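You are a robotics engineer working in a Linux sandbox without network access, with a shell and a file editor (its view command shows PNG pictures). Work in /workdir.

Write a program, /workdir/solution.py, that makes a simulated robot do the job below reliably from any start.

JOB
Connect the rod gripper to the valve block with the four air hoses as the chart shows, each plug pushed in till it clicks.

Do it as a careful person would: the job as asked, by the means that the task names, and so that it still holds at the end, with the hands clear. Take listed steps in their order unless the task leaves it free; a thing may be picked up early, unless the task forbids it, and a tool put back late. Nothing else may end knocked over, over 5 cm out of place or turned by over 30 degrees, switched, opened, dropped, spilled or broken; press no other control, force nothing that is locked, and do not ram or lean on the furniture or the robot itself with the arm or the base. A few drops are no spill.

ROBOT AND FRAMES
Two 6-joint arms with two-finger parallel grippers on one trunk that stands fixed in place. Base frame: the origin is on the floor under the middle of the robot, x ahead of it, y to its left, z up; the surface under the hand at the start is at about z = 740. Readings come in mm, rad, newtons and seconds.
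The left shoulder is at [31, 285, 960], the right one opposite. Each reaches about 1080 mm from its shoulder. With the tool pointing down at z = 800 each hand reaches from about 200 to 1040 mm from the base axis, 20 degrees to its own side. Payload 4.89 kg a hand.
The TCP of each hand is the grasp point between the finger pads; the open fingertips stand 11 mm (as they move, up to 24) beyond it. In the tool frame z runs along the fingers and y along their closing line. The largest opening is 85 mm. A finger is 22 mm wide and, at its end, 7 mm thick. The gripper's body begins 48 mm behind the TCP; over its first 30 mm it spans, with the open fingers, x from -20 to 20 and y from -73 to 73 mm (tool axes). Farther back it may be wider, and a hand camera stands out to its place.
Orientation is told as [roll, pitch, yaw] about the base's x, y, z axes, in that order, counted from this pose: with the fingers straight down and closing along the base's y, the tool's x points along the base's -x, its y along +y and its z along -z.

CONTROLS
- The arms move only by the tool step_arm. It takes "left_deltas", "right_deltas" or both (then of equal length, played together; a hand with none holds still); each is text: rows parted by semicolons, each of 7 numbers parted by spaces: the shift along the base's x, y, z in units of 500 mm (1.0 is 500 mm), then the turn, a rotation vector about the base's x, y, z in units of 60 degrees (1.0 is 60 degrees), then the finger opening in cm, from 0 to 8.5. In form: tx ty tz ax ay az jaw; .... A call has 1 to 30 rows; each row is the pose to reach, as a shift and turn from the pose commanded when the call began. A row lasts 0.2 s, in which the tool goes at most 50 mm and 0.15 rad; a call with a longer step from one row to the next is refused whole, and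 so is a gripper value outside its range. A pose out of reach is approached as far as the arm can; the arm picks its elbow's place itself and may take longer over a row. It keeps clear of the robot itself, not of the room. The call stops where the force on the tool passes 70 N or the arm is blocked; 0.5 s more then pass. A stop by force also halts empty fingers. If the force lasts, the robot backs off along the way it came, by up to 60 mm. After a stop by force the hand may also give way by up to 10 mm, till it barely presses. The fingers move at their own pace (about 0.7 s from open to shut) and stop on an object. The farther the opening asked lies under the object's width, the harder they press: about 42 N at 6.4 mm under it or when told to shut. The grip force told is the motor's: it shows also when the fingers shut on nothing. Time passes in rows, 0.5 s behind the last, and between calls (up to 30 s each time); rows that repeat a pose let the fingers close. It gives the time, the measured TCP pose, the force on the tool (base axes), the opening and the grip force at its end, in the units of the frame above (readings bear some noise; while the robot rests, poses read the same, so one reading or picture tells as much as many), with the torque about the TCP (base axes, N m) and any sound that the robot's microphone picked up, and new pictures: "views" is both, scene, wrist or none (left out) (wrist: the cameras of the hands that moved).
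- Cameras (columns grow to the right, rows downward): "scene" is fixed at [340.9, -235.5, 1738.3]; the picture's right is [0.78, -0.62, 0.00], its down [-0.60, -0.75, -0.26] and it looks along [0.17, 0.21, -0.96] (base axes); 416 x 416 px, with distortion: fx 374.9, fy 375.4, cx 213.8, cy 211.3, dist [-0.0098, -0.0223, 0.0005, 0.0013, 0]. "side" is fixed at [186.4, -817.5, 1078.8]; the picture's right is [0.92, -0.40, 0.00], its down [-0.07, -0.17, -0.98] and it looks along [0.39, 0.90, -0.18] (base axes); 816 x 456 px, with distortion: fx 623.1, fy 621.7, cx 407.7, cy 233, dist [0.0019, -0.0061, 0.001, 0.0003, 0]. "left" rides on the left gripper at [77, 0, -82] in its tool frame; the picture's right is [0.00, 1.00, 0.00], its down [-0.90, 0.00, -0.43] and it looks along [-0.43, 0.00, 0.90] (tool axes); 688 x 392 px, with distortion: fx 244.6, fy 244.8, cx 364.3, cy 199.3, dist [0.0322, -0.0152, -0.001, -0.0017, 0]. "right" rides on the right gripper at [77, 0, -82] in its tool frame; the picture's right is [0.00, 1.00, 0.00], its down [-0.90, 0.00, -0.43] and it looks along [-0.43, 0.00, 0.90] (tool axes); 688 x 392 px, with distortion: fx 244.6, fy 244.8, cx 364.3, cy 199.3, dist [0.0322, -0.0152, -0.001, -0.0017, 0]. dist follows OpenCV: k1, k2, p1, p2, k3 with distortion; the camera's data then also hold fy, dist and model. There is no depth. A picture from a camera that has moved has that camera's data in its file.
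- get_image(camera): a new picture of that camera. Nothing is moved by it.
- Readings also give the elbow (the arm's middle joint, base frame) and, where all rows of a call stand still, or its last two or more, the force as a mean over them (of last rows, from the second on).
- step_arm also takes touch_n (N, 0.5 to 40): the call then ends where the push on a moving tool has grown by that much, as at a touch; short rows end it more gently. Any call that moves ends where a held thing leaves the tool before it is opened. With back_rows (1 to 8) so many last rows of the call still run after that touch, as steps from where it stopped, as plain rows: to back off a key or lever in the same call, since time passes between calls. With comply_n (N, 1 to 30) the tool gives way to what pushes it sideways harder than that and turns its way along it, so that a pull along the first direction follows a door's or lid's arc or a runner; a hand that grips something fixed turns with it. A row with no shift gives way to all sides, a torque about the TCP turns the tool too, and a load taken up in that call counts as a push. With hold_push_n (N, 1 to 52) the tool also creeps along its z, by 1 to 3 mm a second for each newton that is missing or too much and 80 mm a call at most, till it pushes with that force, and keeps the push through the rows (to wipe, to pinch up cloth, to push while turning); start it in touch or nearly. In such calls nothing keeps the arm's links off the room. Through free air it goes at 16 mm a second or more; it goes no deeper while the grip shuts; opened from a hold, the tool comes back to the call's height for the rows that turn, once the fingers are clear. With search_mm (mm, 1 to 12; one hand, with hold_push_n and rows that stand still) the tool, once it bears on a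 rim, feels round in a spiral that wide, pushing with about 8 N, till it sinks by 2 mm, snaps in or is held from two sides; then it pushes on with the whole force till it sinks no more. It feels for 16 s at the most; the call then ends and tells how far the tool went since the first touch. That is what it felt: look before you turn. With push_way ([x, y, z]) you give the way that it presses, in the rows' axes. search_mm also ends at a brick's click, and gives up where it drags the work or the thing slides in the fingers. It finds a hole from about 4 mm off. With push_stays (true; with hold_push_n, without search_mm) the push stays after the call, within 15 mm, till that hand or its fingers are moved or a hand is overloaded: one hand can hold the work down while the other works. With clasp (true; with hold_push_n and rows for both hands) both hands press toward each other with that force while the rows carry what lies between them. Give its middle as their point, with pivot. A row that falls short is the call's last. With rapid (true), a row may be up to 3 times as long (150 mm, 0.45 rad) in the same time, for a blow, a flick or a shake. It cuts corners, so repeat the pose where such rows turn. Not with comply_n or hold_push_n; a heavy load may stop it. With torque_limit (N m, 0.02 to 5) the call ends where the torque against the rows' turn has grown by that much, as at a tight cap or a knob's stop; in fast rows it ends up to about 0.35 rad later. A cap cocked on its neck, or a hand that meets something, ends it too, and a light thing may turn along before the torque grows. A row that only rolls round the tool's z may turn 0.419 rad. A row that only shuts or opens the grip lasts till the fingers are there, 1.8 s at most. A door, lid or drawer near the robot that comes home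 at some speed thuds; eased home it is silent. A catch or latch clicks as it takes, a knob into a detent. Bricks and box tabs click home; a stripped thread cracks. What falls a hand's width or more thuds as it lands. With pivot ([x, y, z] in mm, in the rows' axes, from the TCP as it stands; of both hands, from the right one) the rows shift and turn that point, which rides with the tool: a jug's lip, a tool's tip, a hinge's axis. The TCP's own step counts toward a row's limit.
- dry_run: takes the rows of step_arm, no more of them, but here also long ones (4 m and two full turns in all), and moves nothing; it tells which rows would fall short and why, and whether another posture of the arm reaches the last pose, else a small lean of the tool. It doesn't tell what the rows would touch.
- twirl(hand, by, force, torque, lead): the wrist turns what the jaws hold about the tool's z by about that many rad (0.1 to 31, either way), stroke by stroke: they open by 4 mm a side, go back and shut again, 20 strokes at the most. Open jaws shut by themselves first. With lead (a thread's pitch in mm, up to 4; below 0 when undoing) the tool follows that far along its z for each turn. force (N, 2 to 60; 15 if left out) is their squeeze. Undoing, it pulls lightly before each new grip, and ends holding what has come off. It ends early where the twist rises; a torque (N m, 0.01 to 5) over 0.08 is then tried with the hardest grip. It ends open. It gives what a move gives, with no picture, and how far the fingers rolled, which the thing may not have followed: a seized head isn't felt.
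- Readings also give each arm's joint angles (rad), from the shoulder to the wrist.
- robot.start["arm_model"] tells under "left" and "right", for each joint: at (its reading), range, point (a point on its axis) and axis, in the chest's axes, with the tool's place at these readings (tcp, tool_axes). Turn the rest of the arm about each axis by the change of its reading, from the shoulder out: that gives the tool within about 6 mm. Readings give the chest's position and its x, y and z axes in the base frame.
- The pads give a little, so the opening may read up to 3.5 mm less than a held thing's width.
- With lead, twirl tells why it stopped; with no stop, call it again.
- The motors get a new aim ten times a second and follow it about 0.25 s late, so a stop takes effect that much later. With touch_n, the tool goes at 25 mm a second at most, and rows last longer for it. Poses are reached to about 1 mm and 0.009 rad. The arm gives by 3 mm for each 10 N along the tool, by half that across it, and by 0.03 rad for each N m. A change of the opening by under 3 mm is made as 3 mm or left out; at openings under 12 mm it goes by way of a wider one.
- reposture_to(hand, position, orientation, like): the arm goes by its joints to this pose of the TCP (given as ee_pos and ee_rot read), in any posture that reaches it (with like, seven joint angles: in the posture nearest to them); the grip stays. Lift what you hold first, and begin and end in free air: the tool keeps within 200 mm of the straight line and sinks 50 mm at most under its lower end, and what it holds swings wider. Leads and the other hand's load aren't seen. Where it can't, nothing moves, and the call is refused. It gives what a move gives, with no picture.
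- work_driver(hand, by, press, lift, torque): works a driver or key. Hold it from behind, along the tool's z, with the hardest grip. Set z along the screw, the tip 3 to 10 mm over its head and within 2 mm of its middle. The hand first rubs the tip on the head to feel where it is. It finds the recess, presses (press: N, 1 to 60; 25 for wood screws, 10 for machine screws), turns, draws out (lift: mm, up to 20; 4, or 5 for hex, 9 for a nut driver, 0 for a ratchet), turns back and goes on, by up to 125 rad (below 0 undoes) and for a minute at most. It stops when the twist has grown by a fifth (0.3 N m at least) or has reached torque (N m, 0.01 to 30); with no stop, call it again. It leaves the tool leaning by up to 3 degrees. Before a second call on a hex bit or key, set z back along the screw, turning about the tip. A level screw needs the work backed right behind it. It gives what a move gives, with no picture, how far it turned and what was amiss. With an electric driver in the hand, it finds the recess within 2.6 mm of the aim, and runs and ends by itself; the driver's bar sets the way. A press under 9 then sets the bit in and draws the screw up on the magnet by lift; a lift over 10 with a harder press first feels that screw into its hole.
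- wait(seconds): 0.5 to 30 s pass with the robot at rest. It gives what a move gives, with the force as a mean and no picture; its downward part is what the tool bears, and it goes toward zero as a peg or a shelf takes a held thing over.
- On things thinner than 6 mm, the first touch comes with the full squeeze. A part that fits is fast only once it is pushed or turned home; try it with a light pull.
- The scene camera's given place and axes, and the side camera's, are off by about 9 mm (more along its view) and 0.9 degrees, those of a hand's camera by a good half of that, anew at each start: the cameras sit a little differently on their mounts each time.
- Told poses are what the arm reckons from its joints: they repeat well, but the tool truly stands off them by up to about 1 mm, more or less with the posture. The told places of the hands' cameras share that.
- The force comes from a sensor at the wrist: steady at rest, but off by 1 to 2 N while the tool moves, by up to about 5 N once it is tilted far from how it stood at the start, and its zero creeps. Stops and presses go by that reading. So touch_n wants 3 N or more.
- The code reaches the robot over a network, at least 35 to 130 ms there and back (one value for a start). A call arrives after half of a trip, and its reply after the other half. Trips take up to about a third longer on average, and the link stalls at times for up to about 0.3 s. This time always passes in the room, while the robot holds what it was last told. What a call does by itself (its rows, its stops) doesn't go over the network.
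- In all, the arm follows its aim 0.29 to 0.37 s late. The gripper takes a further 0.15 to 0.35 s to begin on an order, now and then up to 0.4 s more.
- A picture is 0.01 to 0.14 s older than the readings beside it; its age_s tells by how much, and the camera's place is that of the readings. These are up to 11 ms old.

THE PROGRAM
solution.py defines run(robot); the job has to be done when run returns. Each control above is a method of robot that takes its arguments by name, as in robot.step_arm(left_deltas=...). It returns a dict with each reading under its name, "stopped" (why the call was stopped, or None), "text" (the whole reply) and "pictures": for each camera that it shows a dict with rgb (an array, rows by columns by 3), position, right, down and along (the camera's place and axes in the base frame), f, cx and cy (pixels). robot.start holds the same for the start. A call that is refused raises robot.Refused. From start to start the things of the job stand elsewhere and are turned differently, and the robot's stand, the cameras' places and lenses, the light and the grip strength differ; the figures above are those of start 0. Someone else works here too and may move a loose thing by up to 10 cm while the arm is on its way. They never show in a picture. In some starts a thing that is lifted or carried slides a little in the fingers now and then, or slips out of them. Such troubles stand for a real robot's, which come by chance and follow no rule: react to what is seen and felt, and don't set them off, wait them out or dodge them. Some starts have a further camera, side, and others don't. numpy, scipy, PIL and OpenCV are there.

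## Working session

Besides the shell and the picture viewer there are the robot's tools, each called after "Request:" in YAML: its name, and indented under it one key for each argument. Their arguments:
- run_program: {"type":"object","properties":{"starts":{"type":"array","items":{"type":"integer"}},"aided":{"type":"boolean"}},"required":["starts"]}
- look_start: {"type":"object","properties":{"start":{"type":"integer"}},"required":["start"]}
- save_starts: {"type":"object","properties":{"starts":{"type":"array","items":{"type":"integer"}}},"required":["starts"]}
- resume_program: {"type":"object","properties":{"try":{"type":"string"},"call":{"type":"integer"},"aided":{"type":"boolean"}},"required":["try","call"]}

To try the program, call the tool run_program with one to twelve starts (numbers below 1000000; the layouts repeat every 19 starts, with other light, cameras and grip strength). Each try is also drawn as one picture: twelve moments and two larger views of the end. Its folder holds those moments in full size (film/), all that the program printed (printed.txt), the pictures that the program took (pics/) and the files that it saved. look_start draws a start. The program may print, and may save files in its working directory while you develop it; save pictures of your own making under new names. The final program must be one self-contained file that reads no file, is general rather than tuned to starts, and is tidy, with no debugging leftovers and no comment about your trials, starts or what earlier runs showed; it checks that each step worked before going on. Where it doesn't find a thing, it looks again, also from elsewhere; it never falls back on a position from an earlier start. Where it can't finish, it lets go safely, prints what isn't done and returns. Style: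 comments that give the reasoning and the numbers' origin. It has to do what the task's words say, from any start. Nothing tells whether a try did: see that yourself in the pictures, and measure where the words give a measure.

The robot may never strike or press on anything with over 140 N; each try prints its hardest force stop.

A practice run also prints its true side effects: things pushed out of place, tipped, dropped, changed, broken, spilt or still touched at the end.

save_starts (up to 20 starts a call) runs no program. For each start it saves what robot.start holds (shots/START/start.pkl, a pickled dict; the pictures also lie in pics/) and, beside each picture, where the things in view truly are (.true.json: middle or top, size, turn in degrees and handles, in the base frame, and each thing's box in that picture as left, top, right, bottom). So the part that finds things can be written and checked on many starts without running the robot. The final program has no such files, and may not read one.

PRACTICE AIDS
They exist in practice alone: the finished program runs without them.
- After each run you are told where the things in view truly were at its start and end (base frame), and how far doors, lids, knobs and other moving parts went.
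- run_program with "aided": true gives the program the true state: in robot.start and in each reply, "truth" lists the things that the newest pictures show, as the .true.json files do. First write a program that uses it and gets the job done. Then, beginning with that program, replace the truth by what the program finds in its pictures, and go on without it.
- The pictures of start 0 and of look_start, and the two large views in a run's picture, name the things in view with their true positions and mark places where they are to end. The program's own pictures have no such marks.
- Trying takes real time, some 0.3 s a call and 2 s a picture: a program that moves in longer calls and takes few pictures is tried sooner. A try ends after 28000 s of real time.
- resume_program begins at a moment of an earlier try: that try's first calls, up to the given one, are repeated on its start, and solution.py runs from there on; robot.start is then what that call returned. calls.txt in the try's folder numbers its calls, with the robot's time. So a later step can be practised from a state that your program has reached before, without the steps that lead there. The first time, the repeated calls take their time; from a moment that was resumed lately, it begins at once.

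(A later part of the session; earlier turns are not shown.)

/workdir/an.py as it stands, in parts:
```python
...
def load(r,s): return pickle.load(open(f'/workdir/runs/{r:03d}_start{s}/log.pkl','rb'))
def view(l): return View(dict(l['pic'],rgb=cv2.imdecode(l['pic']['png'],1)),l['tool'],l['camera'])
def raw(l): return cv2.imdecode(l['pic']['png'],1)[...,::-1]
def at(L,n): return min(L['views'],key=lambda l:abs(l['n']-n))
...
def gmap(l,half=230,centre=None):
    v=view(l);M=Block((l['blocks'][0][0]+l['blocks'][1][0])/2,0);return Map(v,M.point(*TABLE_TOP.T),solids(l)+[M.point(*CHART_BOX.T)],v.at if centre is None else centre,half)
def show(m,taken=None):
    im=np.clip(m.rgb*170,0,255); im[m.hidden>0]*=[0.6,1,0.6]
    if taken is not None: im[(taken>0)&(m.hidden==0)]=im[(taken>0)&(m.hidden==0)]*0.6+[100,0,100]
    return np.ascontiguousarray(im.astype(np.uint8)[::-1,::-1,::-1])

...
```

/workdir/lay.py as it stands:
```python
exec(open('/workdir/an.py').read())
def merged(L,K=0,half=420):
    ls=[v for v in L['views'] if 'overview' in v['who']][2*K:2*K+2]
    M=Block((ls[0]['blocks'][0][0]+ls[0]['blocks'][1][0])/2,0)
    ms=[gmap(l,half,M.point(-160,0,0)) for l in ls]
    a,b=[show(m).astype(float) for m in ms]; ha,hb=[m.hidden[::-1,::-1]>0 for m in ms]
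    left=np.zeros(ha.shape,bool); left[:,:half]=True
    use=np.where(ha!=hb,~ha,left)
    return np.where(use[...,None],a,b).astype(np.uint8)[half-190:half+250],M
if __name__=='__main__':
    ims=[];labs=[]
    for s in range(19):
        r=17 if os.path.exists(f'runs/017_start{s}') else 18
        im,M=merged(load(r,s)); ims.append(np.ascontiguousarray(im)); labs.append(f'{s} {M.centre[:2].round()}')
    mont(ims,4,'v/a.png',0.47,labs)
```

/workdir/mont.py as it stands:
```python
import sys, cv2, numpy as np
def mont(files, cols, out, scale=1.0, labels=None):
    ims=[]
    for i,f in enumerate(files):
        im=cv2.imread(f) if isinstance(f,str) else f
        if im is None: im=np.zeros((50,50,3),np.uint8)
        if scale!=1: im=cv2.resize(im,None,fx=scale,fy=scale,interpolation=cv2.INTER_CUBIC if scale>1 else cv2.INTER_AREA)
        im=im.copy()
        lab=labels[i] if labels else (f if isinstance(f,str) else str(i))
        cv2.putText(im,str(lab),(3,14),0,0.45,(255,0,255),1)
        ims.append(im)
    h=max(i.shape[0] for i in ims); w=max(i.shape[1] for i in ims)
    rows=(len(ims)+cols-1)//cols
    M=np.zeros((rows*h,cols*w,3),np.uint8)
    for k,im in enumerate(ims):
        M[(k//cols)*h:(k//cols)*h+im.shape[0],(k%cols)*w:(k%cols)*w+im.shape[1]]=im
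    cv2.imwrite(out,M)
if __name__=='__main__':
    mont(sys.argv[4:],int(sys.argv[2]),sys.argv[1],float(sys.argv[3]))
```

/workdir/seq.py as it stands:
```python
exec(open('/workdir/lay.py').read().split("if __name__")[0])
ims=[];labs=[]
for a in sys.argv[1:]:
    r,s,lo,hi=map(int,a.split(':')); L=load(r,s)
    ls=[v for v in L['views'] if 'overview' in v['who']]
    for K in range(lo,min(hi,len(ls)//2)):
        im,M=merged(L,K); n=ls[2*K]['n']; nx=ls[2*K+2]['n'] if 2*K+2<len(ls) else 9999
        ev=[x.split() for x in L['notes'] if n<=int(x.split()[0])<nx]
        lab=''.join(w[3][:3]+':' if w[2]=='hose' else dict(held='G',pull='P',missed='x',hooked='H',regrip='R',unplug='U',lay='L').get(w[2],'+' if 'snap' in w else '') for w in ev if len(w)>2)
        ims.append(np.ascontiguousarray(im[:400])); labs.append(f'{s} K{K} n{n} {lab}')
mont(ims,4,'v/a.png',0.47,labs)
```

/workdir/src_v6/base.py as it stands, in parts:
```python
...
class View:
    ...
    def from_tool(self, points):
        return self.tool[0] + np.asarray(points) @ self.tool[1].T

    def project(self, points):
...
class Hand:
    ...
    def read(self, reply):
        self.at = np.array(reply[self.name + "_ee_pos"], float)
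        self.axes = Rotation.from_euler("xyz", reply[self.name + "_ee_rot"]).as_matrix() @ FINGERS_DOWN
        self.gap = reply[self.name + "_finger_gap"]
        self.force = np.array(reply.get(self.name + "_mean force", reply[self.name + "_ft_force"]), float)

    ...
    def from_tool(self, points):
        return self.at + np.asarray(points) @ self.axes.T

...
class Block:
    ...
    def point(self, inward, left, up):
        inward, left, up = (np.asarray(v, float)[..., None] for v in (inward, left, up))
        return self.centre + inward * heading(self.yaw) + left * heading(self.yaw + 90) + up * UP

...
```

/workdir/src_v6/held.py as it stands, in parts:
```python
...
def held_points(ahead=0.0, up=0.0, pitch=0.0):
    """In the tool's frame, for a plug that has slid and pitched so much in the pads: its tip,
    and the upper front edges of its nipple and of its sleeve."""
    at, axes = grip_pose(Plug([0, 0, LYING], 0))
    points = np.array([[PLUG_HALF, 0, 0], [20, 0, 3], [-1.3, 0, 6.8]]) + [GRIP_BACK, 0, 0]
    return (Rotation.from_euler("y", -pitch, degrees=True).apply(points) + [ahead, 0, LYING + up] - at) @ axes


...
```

```bash
cd /workdir && python3 seq.py 22:4:0:12 22:18:0:12
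```

```text
(no output)
```

View /workdir/v/a.png

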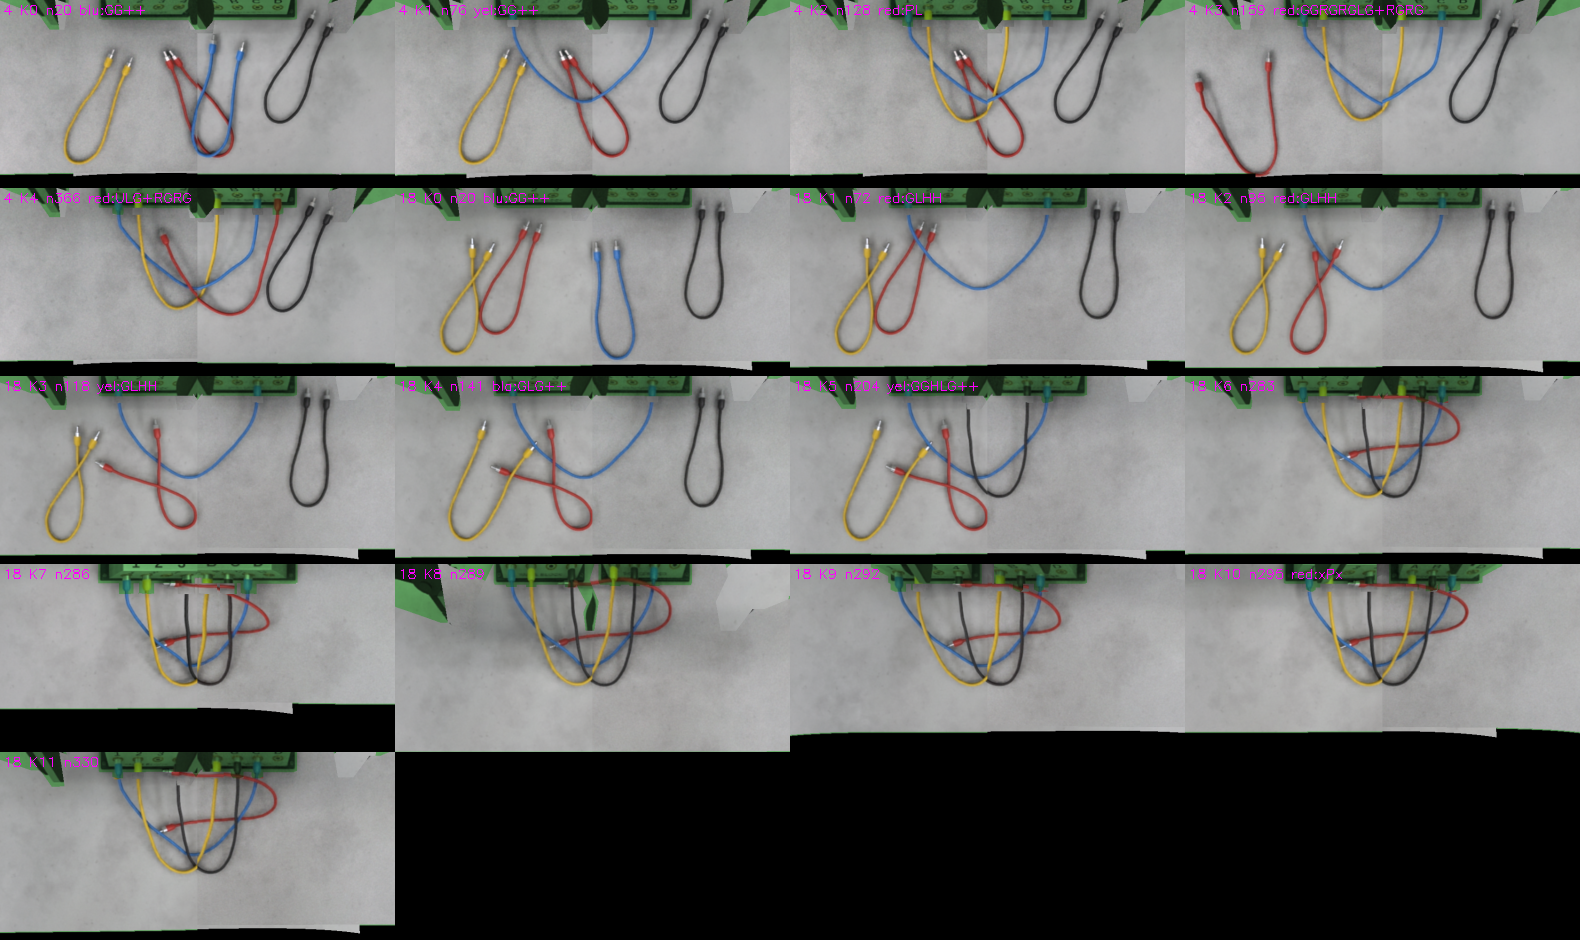

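```bash
cd /workdir && cat > q2.py <<'EOF'
exec(open('/workdir/an.py').read())
for s in (1,3,16,18):
    L=load(22,s)
    for x in L['notes']:
        if 'hooked' in x:
            n=int(x.split()[0]); print('start',s); 
            for m in L['moves']:
                if n-1<=m['n']<=n: print('  ',m['n'],[w for w in m['who'] if w!='go'][-2:],*[f'{h[0]} goal{g} at{p} F{f}' for h,(g,p,f,gap) in m['hands'].items()],(m['stopped'] or '')[:70])
print('forces at hoist end')
for s in (0,1,3,4,5,6,12,13,15,16,17,18):
    L=load(22,s); o=[]
    for m in L['moves']:
        if 'hoist' in m['who'] and 'draw_back' not in m['who']:
            for h,(g,p,f,gap) in m['hands'].items():
                if p[2]>1250: o.append(f'{h[0]}{f}')
    print(s,*o[:4])
EOF
python3 q2.py
```

```text
start 1
   171 ['lay_out', 'give_way'] r goal[ 585.5 -300.5  980.9] at[ 585.  -299.7  980.9] F[ 0.1 -0.3  0. ] 
   172 ['hoist', 'carry'] l goal[ 574.1   -0.5 1192. ] at[574.4  -0.4 931.4] F[ 0.1 -0.3 -5.2] stopped in row 10 (left hand): the force on the tool changed by as muc
start 3
   170 ['lay_out', 'give_way'] l goal[535.1 437.5 980.8] at[534.1 437.5 980.7] F[ 0.1 -0.8 -0.4] 
   171 ['hoist', 'carry'] r goal[ 454.9   43.8 1192. ] at[456.3  43.8 925.1] F[ 4.2  0.2 -4.1] stopped in row 9 (right hand): the force on the tool changed by as muc
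start 16
   277 ['hoist', 'carry'] l goal[ 466.2  322.8 1192. ] at[ 466.6  322.7 1191.9] F[-0.2 -0.8 -1.6] 
   278 ['hoist', 'carry'] l goal[ 545.   322.8 1310. ] at[ 544.3  322.6 1310.1] F[ 4.8  1.  -0.6] stopped in row 15 (left hand): the force on the tool changed by as muc
start 18
   85 ['hoist', 'carry'] l goal[ 637.2   21.3 1192. ] at[ 637.2   21.3 1192. ] F[-0.2 -0.3 -1.4] 
   86 ['hoist', 'carry'] l goal[ 620.    21.3 1310. ] at[ 620.1   21.3 1309.6] F[ 2.7 -3.5 -6.5] stopped in row 12 (left hand): the force on the tool changed by as muc
start 18
   87 ['hoist', 'carry'] l goal[ 625.9   21.3 1270. ] at[ 626.3   20.9 1269.7] F[ 2.5 -3.8 -6. ] 
   88 ['lay_down', 'carry'] l goal[571.   56.6 832. ] at[578.9  51.2 898.9] F[ 0.3 -0.7 -1.9] stopped in row 27 (left hand): the force on the tool changed by as muc
start 18
   108 ['hoist', 'carry'] l goal[ 602.3    2.1 1192. ] at[ 602.1    2.3 1192. ] F[ 0.3  0.1 -1.6] 
   109 ['hoist', 'carry'] l goal[ 602.3    2.1 1310. ] at[ 602.9    2.9 1304.7] F[ 2.2 -3.7 -6. ] stopped in row 12 (left hand): the force on the tool changed by as muc
start 18
   110 ['hoist', 'carry'] l goal[ 602.7    2.6 1264.7] at[ 602.1    1.9 1264.4] F[ 2.4 -3.1 -5.8] 
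   111 ['lay_down', 'carry'] l goal[620.  -20.4 832. ] at[618.8 -19.7 855.6] F[ 0.1 -0.1 -1. ] stopped in row 29 (left hand): the force on the tool changed by as muc
start 18
   131 ['hoist', 'carry'] l goal[ 598.1  126.1 1192. ] at[ 597.3  126.6 1191.7] F[ 0.5  0.  -1.7] 
   132 ['hoist', 'carry'] l goal[ 598.1  126.1 1310. ] at[ 597.7  126.1 1300.2] F[ 2.2 -2.8 -6. ] stopped in row 12 (left hand): the force on the tool changed by as muc
start 18
   133 ['hoist', 'carry'] l goal[ 597.8  126.1 1260.2] at[ 597.7  125.9 1260.2] F[ 2.4 -2.7 -6.4] 
   134 ['lay_down', 'carry'] l goal[613.  133.6 832. ] at[612.1 133.3 867.1] F[ 0.2  0.  -1.7] stopped in row 29 (left hand): the force on the tool changed by as muc
start 18
   228 ['take', 'rise'] l goal[615.9 125.8 832. ] at[615.6 126.  831.7] F[ 0.  -0.9 -0.2] 
   229 ['bring', 'carry'] l goal[640.   30.3 831.8] at[628.7  76.5 831.7] F[ 0.4 -0.5 -0.6] r goal[ 640.  -155.1  832. ] at[608.8 -96.  831.7] F[-0.1  3.4 -1. ] stopped in row 9 (right hand): the force on the tool changed by as muc
start 18
   371 ['draw_back', 'rise'] r goal[596.4 -80.9 832. ] at[596.2 -81.1 831.5] F[ 0.   0.3 -1.4] 
   372 ['hoist', 'carry'] r goal[ 596.4  -80.9 1172. ] at[596.7 -80.8 944.5] F[ 0.6  0.4 -3.9] stopped in row 11 (right hand): the force on the tool changed by as mu
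forces at hoist end
0 r[-1.5  2.6 -2. ] r[-1.5  2.3 -1.8] r[-1.   1.9 -1.2] r[-1.   2.2 -1.4]
1 r[ 2.2 -2.  -0.6] r[ 2.  -2.  -0.9] r[ 2.4 -1.9 -0.3] r[ 1.8 -1.8 -0.8]
3 l[ 4.2 -3.5 -0.4] l[ 2.9 -3.4 -2. ] r[ 0.7 -0.6 -2.8]
4 l[ 0.4  0.8 -0.7] r[ 1.   2.5 -2.3] r[ 0.2  2.1 -2.3]
5 r[-0.5  0.4 -2.6]
6 l[ 1.  -1.7 -0.4] l[ 1.6 -0.8 -0.8]
12 l[ 0.8 -2.5 -2.7]
13 l[-0.5 -1.7  0. ] r[ 1.7 -4.3 -3.7]
15 l[-0.6 -1.8  0.9] l[ 0.1 -0.9  1. ] r[-3.9  1.9  0.6] l[ 0.5 -2.1  0.7]
16 l[4.1 0.7 0.3] l[ 4.4  1.  -0.3] l[4.6 2.3 0. ] l[4.4 1.1 0. ]
17 r[-1.4 -1.7 -2. ]
18 l[ 2.7 -3.5 -6.5] l[ 2.5 -3.8 -6. ] l[ 2.2 -3.7 -6. ] l[ 2.4 -3.1 -5.8]
```

```bash
cd /workdir && sed -n '/hose red/,$p' runs/022_start4/notes.txt | cut -c1-140 | head -60
```

```text
129 t178 hose red (518.1 61.6 22 s0.89) (521.6 46.9 34 s0.89) True {'red': 268, 'bla': 473}
132 t185 plug red left (518.3 61.3 23 s0.94) -4.00 1.25 19.50
134 t187 plug red left (521.5 47.4 37 s0.93) -4.00 -1.25 19.50
136 t189 plug red left (518.7 61.3 23 s0.93) -4.00 1.25 19.50
138 t191 pull red left (518.2 61.4 23 s0.92) 3 13.00 [0.0, 0.0, 0.0]
143 t201 lay red left 1 27.50 15.36 (478.0 191.9 -22 s0.00)
153 t240 laid red (478.0 191.9 -22 s0.00) [61.0, 194.0, 61.0] [51.0, 35.0, 0.0]
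160 t252 hose red (513.7 242.8 0 s0.92) (470.4 392.1 14 s0.90) False {'red': 421, 'bla': 473}
163 t260 plug red right (514.3 242.3 -0 s0.97) 5.38 0.25 20.50
166 t264 hover red (514.3 242.3 -0 s0.97) (513.8 242.1 -1 s0.96) -0.85 0.23
169 t270 held right tiperr[2.0 0.3] pitch 0 13.70
173 t274 plug red left (470.9 393.2 15 s0.95) 5.21 0.00 21.00
176 t278 hover red (470.9 393.2 15 s0.95) (471.0 393.8 17 s0.93) 0.34 0.59
179 t284 held left tiperr[-1.6 -2.8] pitch -13 14.00
187 t308 gauge red left tiperr[-3.5 2.2] pitch -13 4.50 [-1.4, -10.0] [2.0, 0.7, -10.6]
193 t322 regrip
197 t328 held left tiperr[0.9 -5.0] pitch -14 14.00
205 t338 gauge red left tiperr[-1.2 0.9] pitch -14 4.50 [0.0, -8.2] [2.7, 0.9, -10.7]
211 t353 regrip
215 t358 held left tiperr[4.4 -4.1] pitch -14 13.70
221 t368 gauge red left tiperr[10.1 -8.7] pitch -14 0.00 [-2.0, -23.8] [-5.7, -1.8, 10.5]
223 t370 before red left tiperr[10.2 -8.9] pitch -16
225 t372 entered -5.78 [-20.0, 2.1, 4.1]
232 t378 gauge red left tiperr[6.7 -8.4] pitch -16 4.50 None
234 t380 before red left tiperr[7.0 -6.5] pitch -11
236 t383 entered -0.87 [-16.1, 1.4, -3.7]
239 t386 gauge red left tiperr[-3.6 1.6] pitch -8 0.00 [0.0, -9.2] [4.3, 1.5, -5.9]
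241 t388 before red left tiperr[-3.3 2.0] pitch -5
243 t391 entered 6.16 [-3.3, -0.7, 1.5]
244 t393 pushed 2.87 [-0.2, -1.0] 9.51 [-22.9, 0.7, 2.8] 
245 t395 pushed 2.87 [-0.0, 0.0] 9.64 [-31.1, 0.4, 2.3] 
246 t396 pushed 2.87 [0.1, 0.8] 10.10 [-32.9, -0.3, 2.1] 
254 t415 lay red right -1 0 15.12 (351.7 -38.9 62 s0.00)
264 t454 laid red (351.7 -38.9 62 s0.00) [4.0, -30.0, 2.0] [61.0, 205.0, 66.0]
267 t459 plug red left (346.0 -7.3 37 s0.93) 4.85 0.25 21.50
270 t462 hover red (346.0 -7.3 37 s0.93) (347.1 -6.5 42 s0.94) 2.02 0.35
273 t468 held left tiperr[-3.5 -4.8] pitch -17 13.70
279 t483 gauge red right tiperr[0.7 -0.1] pitch 1 0.00 [-1.0, -16.4] [1.2, 0.4, 0.7]
281 t485 before red right tiperr[0.9 0.0] pitch -1
283 t487 entered 5.77 [-4.9, 0.5, 1.1]
284 t490 pushed -1.70 [0.2, 1.4] 12.47 [-12.4, -1.4, 0.4] snap
295 t501 gauge red left tiperr[-3.5 2.4] pitch -16 9.00 [1.4, -6.8] [1.1, 0.3, -12.4]
301 t513 regrip
305 t519 held left tiperr[-1.0 -4.1] pitch -20 13.70
313 t527 gauge red left tiperr[-2.8 1.6] pitch -20 4.50 [-0.8, -9.0] [2.4, 0.8, -11.0]
319 t539 regrip
323 t545 held left tiperr[1.3 -5.4] pitch -21 13.70
331 t553 gauge red left tiperr[7.7 -7.7] pitch -21 4.50 [1.2, -20.2] [-6.6, -2.1, 8.6]
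333 t556 before red left tiperr[8.5 -8.4] pitch -22
335 t558 entered -6.08 [-27.0, 2.1, 3.8]
340 t563 gauge red left tiperr[8.2 -6.7] pitch -19 4.50 [2.8, -18.8] [-7.6, -2.3, 10.4]
342 t565 before red left tiperr[8.4 -6.9] pitch -17
344 t567 entered -2.18 [-23.1, 1.4, 4.5]
347 t570 gauge red left tiperr[-3.5 2.2] pitch -14 0.00 [1.4, -6.8] [4.2, 1.5, -8.0]
349 t573 before red left tiperr[-4.2 1.8] pitch -9
351 t575 entered 6.13 [-1.8, -1.2, 0.0]
352 t578 pushed 4.98 [-0.4, -1.5] 10.46 [-22.0, 2.6, -0.0] 
353 t579 pushed 4.98 [0.4, -1.5] 10.53 [-33.8, 0.2, 1.2] 
354 t581 pushed 4.98 [0.5, -1.1] 10.49 [-34.1, 0.2, 1.3] 
367 t602 hose red (545.4 73.8 23 s0.91) False {'red': -146, 'bla': 476}
```

```bash
cd /workdir && cat > q3.py <<'EOF'
exec(open('/workdir/lay.py').read().split("if __name__")[0])
ims=[];labs=[]
for s,n in ((0,161),(0,227),(1,268),(1,340),(16,146),(16,204),(12,40),(6,94),(13,93),(17,94),(3,42),(5,217)):
    L=load(22,s)
    ls=[v for v in L['views'] if 'overview' in v['who']]
    K=max(k for k in range(len(ls)//2) if ls[2*k]['n']<n)
    im,M=merged(L,K); im=np.ascontiguousarray(im); q=M.point(-160,0,0)
    px=lambda p:(int(420-(p[1]-q[1])),int(190-(p[0]-q[0])))
    m=[m for m in L['moves'] if 'pinch' in m['who'] and m['n']<n][-1]
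    h,(g,p,f,gap)=list(m['hands'].items())[0]
    cv2.circle(im,px(p),14,(255,0,255),3)
    x=[x for x in L['notes'] if x.startswith(f'{n} ') and 'laid' in x][0]
    tw=[w for w in x.split('[')[1:] if '20' not in w.split(',')[1]][0]
    ims.append(im[:400]); labs.append(f'{s} {h} {tw}')
    l=[v for v in L['views'] if v['n']>n][0]
    im=show(gmap(l,420,M.point(-160,0,0)))[230:630]; ims.append(np.ascontiguousarray(im)); labs.append('after')
mont(ims,4,'v/a.png',0.47,labs)
EOF
python3 q3.py
```

```text
Traceback (most recent call last):
  File "/workdir/q3.py", line 12, in <module>
    x=[x for x in L['notes'] if x.startswith(f'{n} ') and 'laid' in x][0]
      ~~~~~~~~~~~~~~~~~~~~~~~~~~~~~~~~~~~~~~~~~~~~~~~~~~~~~~~~~~~~~~~~^^^
IndexError: list index out of range
```

View /workdir/v/a.png

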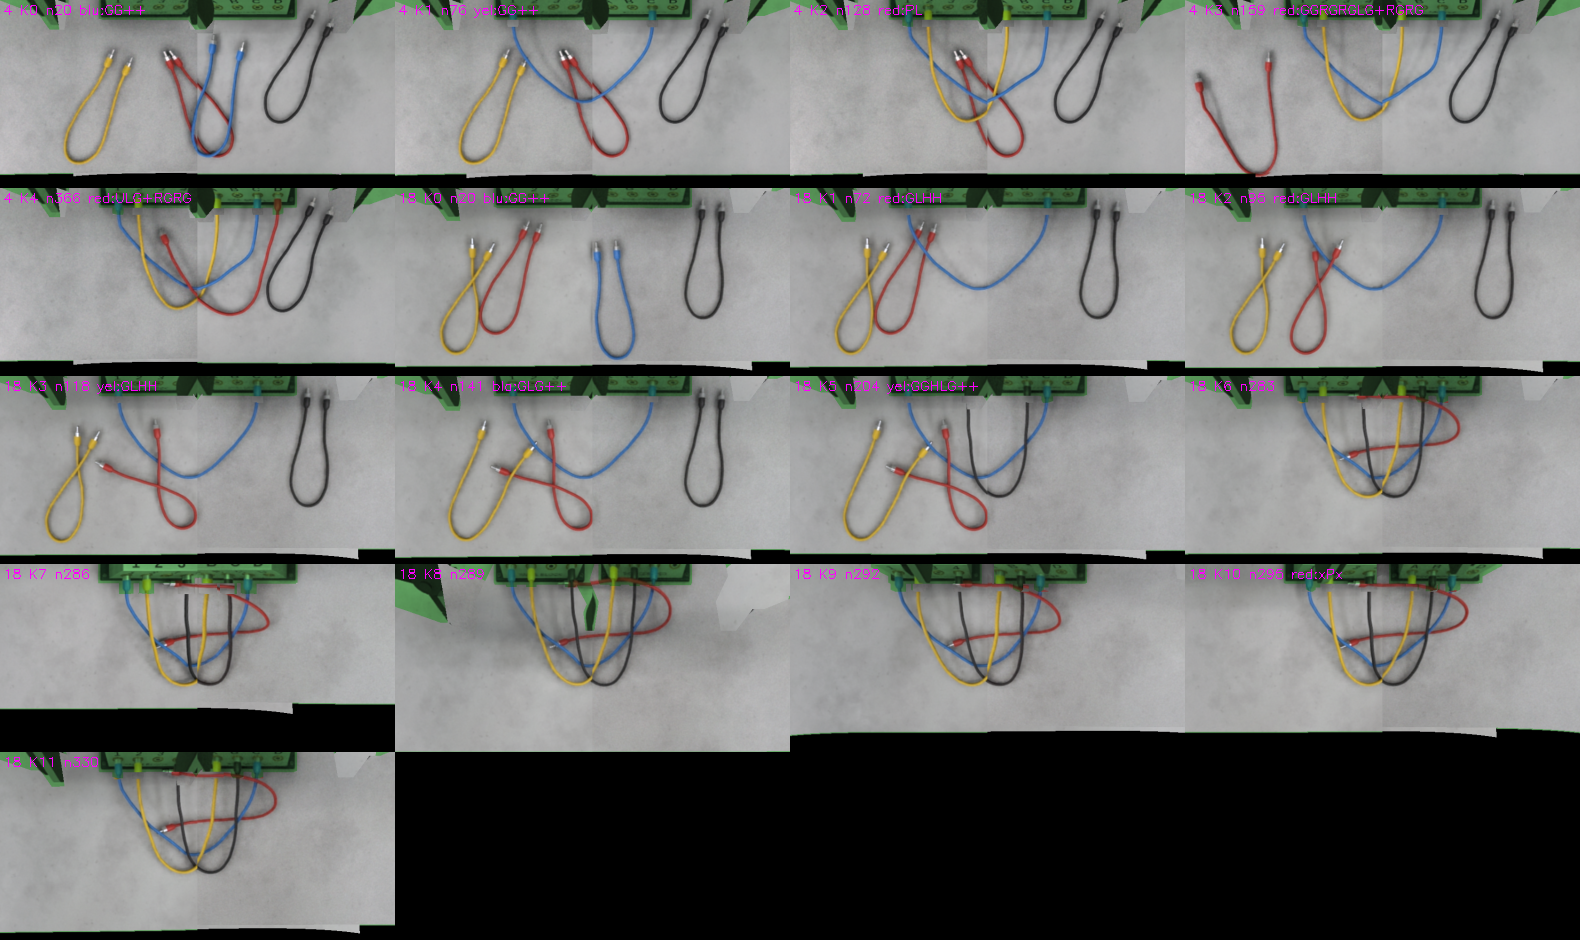

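```bash
cd /workdir && sed -i 's/(13,93),(17,94),(3,42),(5,217)/(3,93),(17,94),(15,42),(13,91)/' q3.py && python3 q3.py
```

```text
Traceback (most recent call last):
  File "/workdir/q3.py", line 12, in <module>
    x=[x for x in L['notes'] if x.startswith(f'{n} ') and 'laid' in x][0]
      ~~~~~~~~~~~~~~~~~~~~~~~~~~~~~~~~~~~~~~~~~~~~~~~~~~~~~~~~~~~~~~~~^^^
IndexError: list index out of range
```

View /workdir/v/a.png

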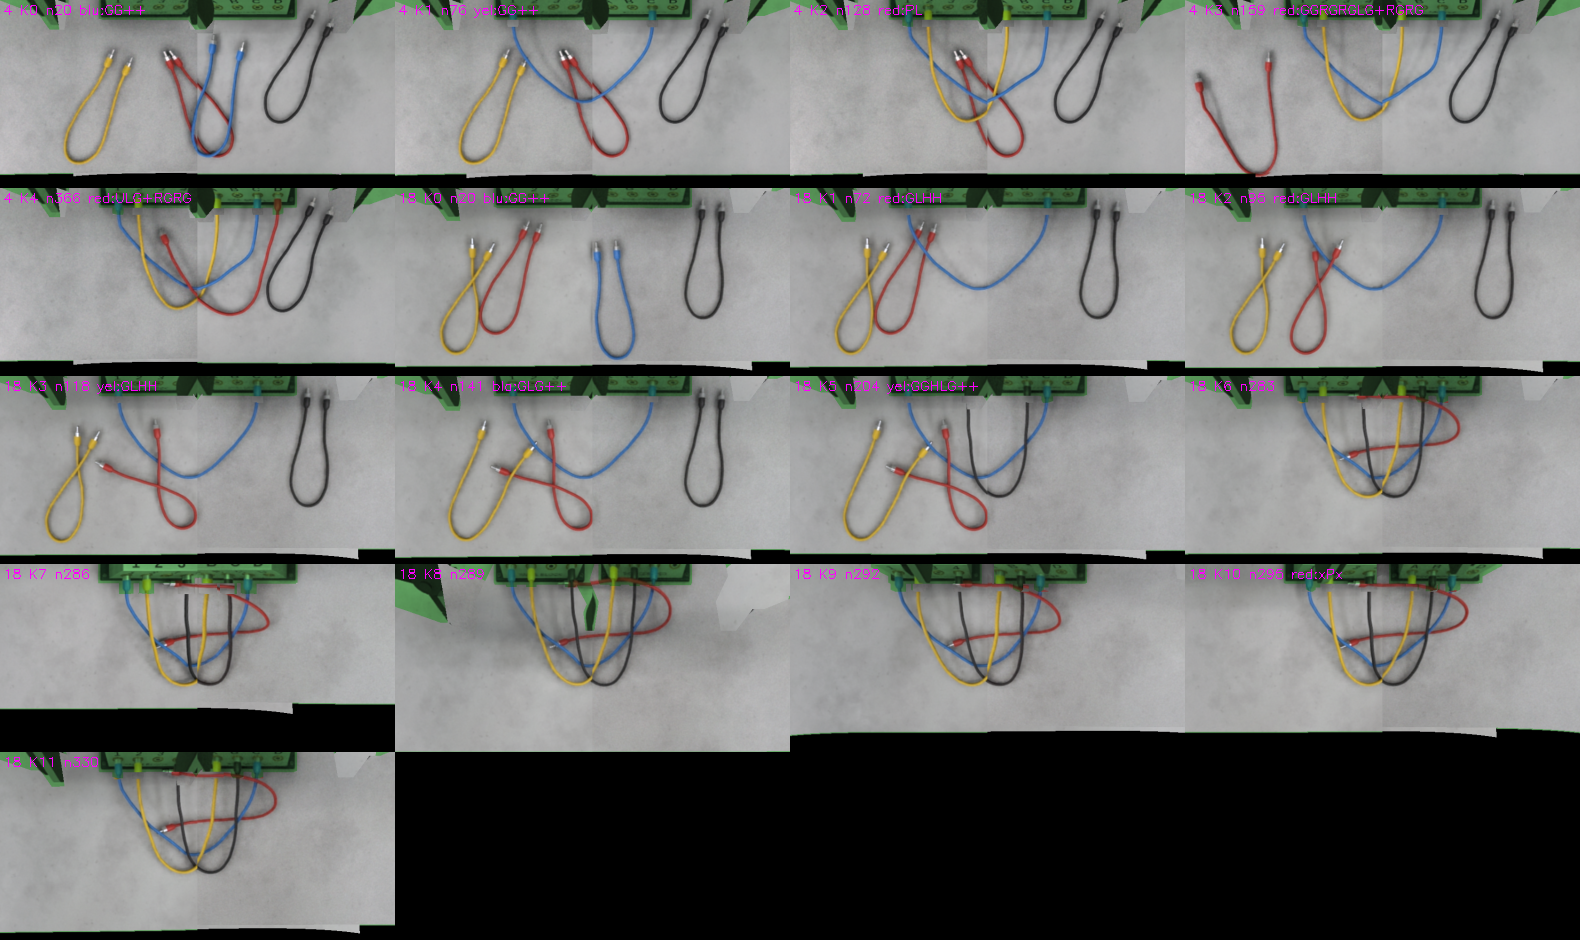

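```bash
cd /workdir && sed -i 's/(12,40),(6,94),(3,93),(17,94),(15,42),(13,91)/(3,40),(6,94),(12,93),(17,94),(15,42),(13,91)/' q3.py && python3 q3.py && echo ok
```

```text
ok
```

View /workdir/v/a.png

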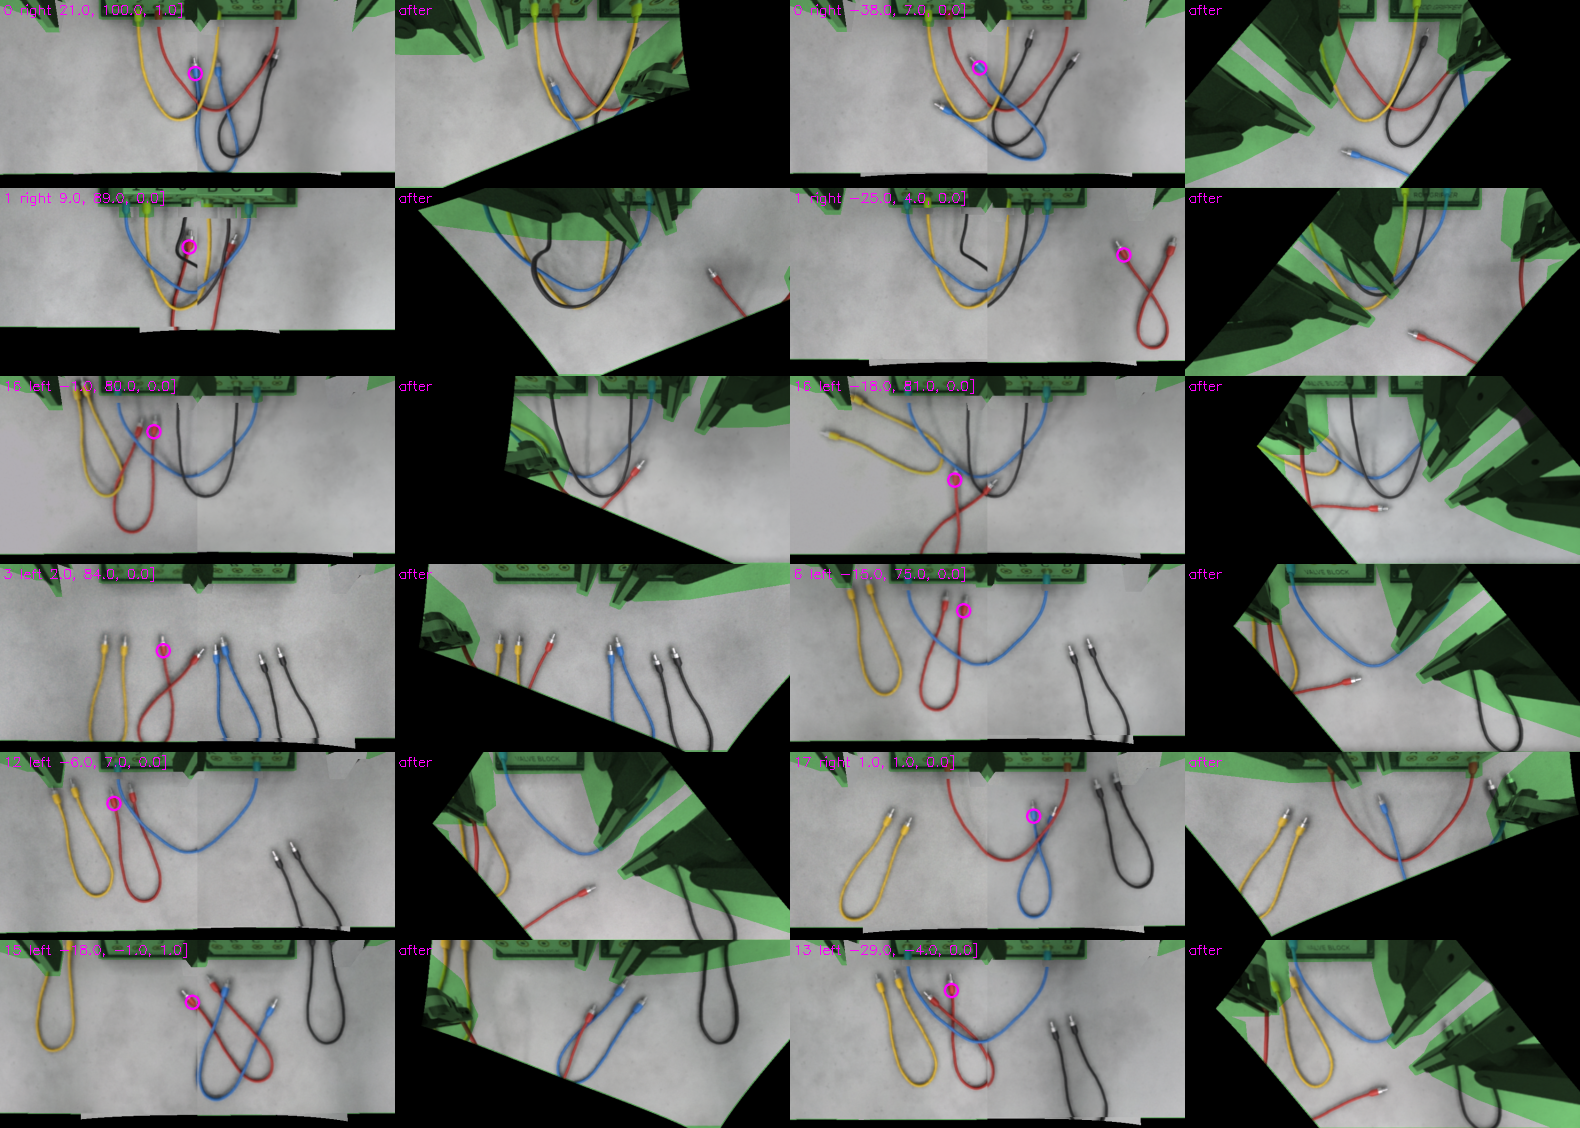

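```bash
cd /workdir
grep -h "gauge" runs/022_start*/notes.txt | awk '{for(i=1;i<=NF;i++) if($i=="pitch") print $(i+1)}' | sort -n | uniq -c | tr '\n' ';'; echo
cat > q4.py <<'EOF'
exec(open('/workdir/an.py').read())
ims=[];labs=[]
for r,s,ns in ((22,4,(187,205,221,232,239,279,295,313,331,340,347)),(22,17,(45,))):
    L=load(r,s)
    for n in ns:
        l=[v for v in L['views'] if v.get('tag')=='gauge' and v['n']>=n-1][0]
        x=[x for x in L['notes'] if x.split()[0]==str(l['n'])][0]
        v=view(l); p=v.project(v.from_tool(held_points()[0])).astype(int)
        im=raw(l)[p[1]-25:p[1]+65,p[0]-30:p[0]+30]
        ims.append(cv2.resize(im,None,fx=4,fy=4,interpolation=cv2.INTER_CUBIC)); labs.append(f"{n} p{x.split('pitch ')[1].split()[0]}")
mont(ims,6,'v/a.png',1,labs)
EOF
python3 q4.py && echo ok
```

```text
      1 -28;      1 -22;      2 -21;      2 -20;      1 -19;      2 -16;      1 -15;      3 -14;      1 -13;      1 -8;      1 -7;      1 -6;      1 -4;      1 -3;      2 -2;      5 -1;     56 0;     17 1;      4 3;      1 5;      1 6;      3 7;      1 9;Traceback (most recent call last):
  File "/workdir/q4.py", line 7, in <module>
    x=[x for x in L['notes'] if x.split()[0]==str(l['n'])][0]
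      ~~~~~~~~~~~~~~~~~~~~~~~~~~~~~~~~~~~~~~~~~~~~~~~~~~~~^^^
IndexError: list index out of range
```

```bash
cd /workdir && cat > q4.py <<'EOF'
exec(open('/workdir/an.py').read())
ims=[];labs=[]
for s in (0,1,3,4,5,6,12,13,15,16,17,18):
    L=load(22,s)
    for x in L['notes']:
        w=x.split()
        if len(w)>2 and w[2]=='gauge' and 'pitch' in w:
            p=int(w[w.index('pitch')+1])
            if abs(p)<5 and (s!=17 or len(ims)%6==0): continue
            print(s,x[:110])
            l=at(L,int(w[0])); v=view(l); c=v.project(v.from_tool(held_points()[0])).astype(int)
            im=raw(l)[c[1]-25:c[1]+65,c[0]-25:c[0]+25]
            ims.append(cv2.resize(im,None,fx=3.5,fy=3.5,interpolation=cv2.INTER_CUBIC)); labs.append(f"{s}:{w[0]} p{p}")
mont(ims[:27],9,'v/a.png',1,labs[:27])
EOF
python3 q4.py && echo ok
```

```text
0 245 t458 gauge blue right tiperr[-2.2 0.9] pitch -6 4.50 [1.0, -12.2] [0.6, 0.2, -5.7]
1 356 t654 gauge red right tiperr[1.4 -1.7] pitch 7 0.00 [1.8, -16.6] [-0.1, -0.0, 6.5]
1 366 t667 gauge red right tiperr[1.8 -0.8] pitch 7 0.00 [-2.4, -21.0] [-0.6, -0.2, 6.4]
3 57 t82 gauge red left tiperr[1.3 -0.5] pitch 6 0.00 [0.2, -19.2] [-0.9, -0.3, 6.5]
4 187 t308 gauge red left tiperr[-3.5 2.2] pitch -13 4.50 [-1.4, -10.0] [2.0, 0.7, -10.6]
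4 205 t338 gauge red left tiperr[-1.2 0.9] pitch -14 4.50 [0.0, -8.2] [2.7, 0.9, -10.7]
4 221 t368 gauge red left tiperr[10.1 -8.7] pitch -14 0.00 [-2.0, -23.8] [-5.7, -1.8, 10.5]
4 232 t378 gauge red left tiperr[6.7 -8.4] pitch -16 4.50 None
4 239 t386 gauge red left tiperr[-3.6 1.6] pitch -8 0.00 [0.0, -9.2] [4.3, 1.5, -5.9]
4 295 t501 gauge red left tiperr[-3.5 2.4] pitch -16 9.00 [1.4, -6.8] [1.1, 0.3, -12.4]
4 313 t527 gauge red left tiperr[-2.8 1.6] pitch -20 4.50 [-0.8, -9.0] [2.4, 0.8, -11.0]
4 331 t553 gauge red left tiperr[7.7 -7.7] pitch -21 4.50 [1.2, -20.2] [-6.6, -2.1, 8.6]
4 340 t563 gauge red left tiperr[8.2 -6.7] pitch -19 4.50 [2.8, -18.8] [-7.6, -2.3, 10.4]
4 347 t570 gauge red left tiperr[-3.5 2.2] pitch -14 0.00 [1.4, -6.8] [4.2, 1.5, -8.0]
4 413 t706 gauge red left tiperr[-3.7 2.8] pitch -15 4.50 [-2.4, -10.6] [1.0, 0.3, -12.3]
4 431 t732 gauge red left tiperr[-1.8 -0.3] pitch -22 4.50 [-0.8, -9.2] [2.1, 0.7, -10.8]
4 449 t758 gauge red left tiperr[8.1 -6.9] pitch -21 4.50 [0.8, -20.0] [-6.3, -2.0, 7.6]
4 456 t765 gauge red left tiperr[7.6 -6.8] pitch -20 0.00 [-2.6, -24.6] [-7.4, -2.3, 10.5]
4 465 t774 gauge red left tiperr[1.3 -3.9] pitch -28 4.50 [-1.0, -17.0] [-5.8, -1.8, -0.2]
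5 298 t509 gauge blue right tiperr[-0.9 -0.1] pitch 5 0.00 [1.6, -14.4] [0.4, 0.1, 4.6]
12 111 t182 gauge red left tiperr[0.2 -0.2] pitch 9 -4.50 [-1.6, -21.4] [0.5, 0.2, 8.5]
13 107 t178 gauge red left tiperr[0.3 1.2] pitch 7 0.00 [1.8, -14.6] [0.4, 0.2, 7.0]
16 235 t472 gauge red left tiperr[-1.1 1.1] pitch -7 4.50 [0.0, -12.4] [1.0, 0.3, -6.3]
17 50 t60 gauge red left tiperr[1.2 1.0] pitch -1 0.00 [-2.2, -17.4] [0.9, 0.3, -1.7]
ok
```

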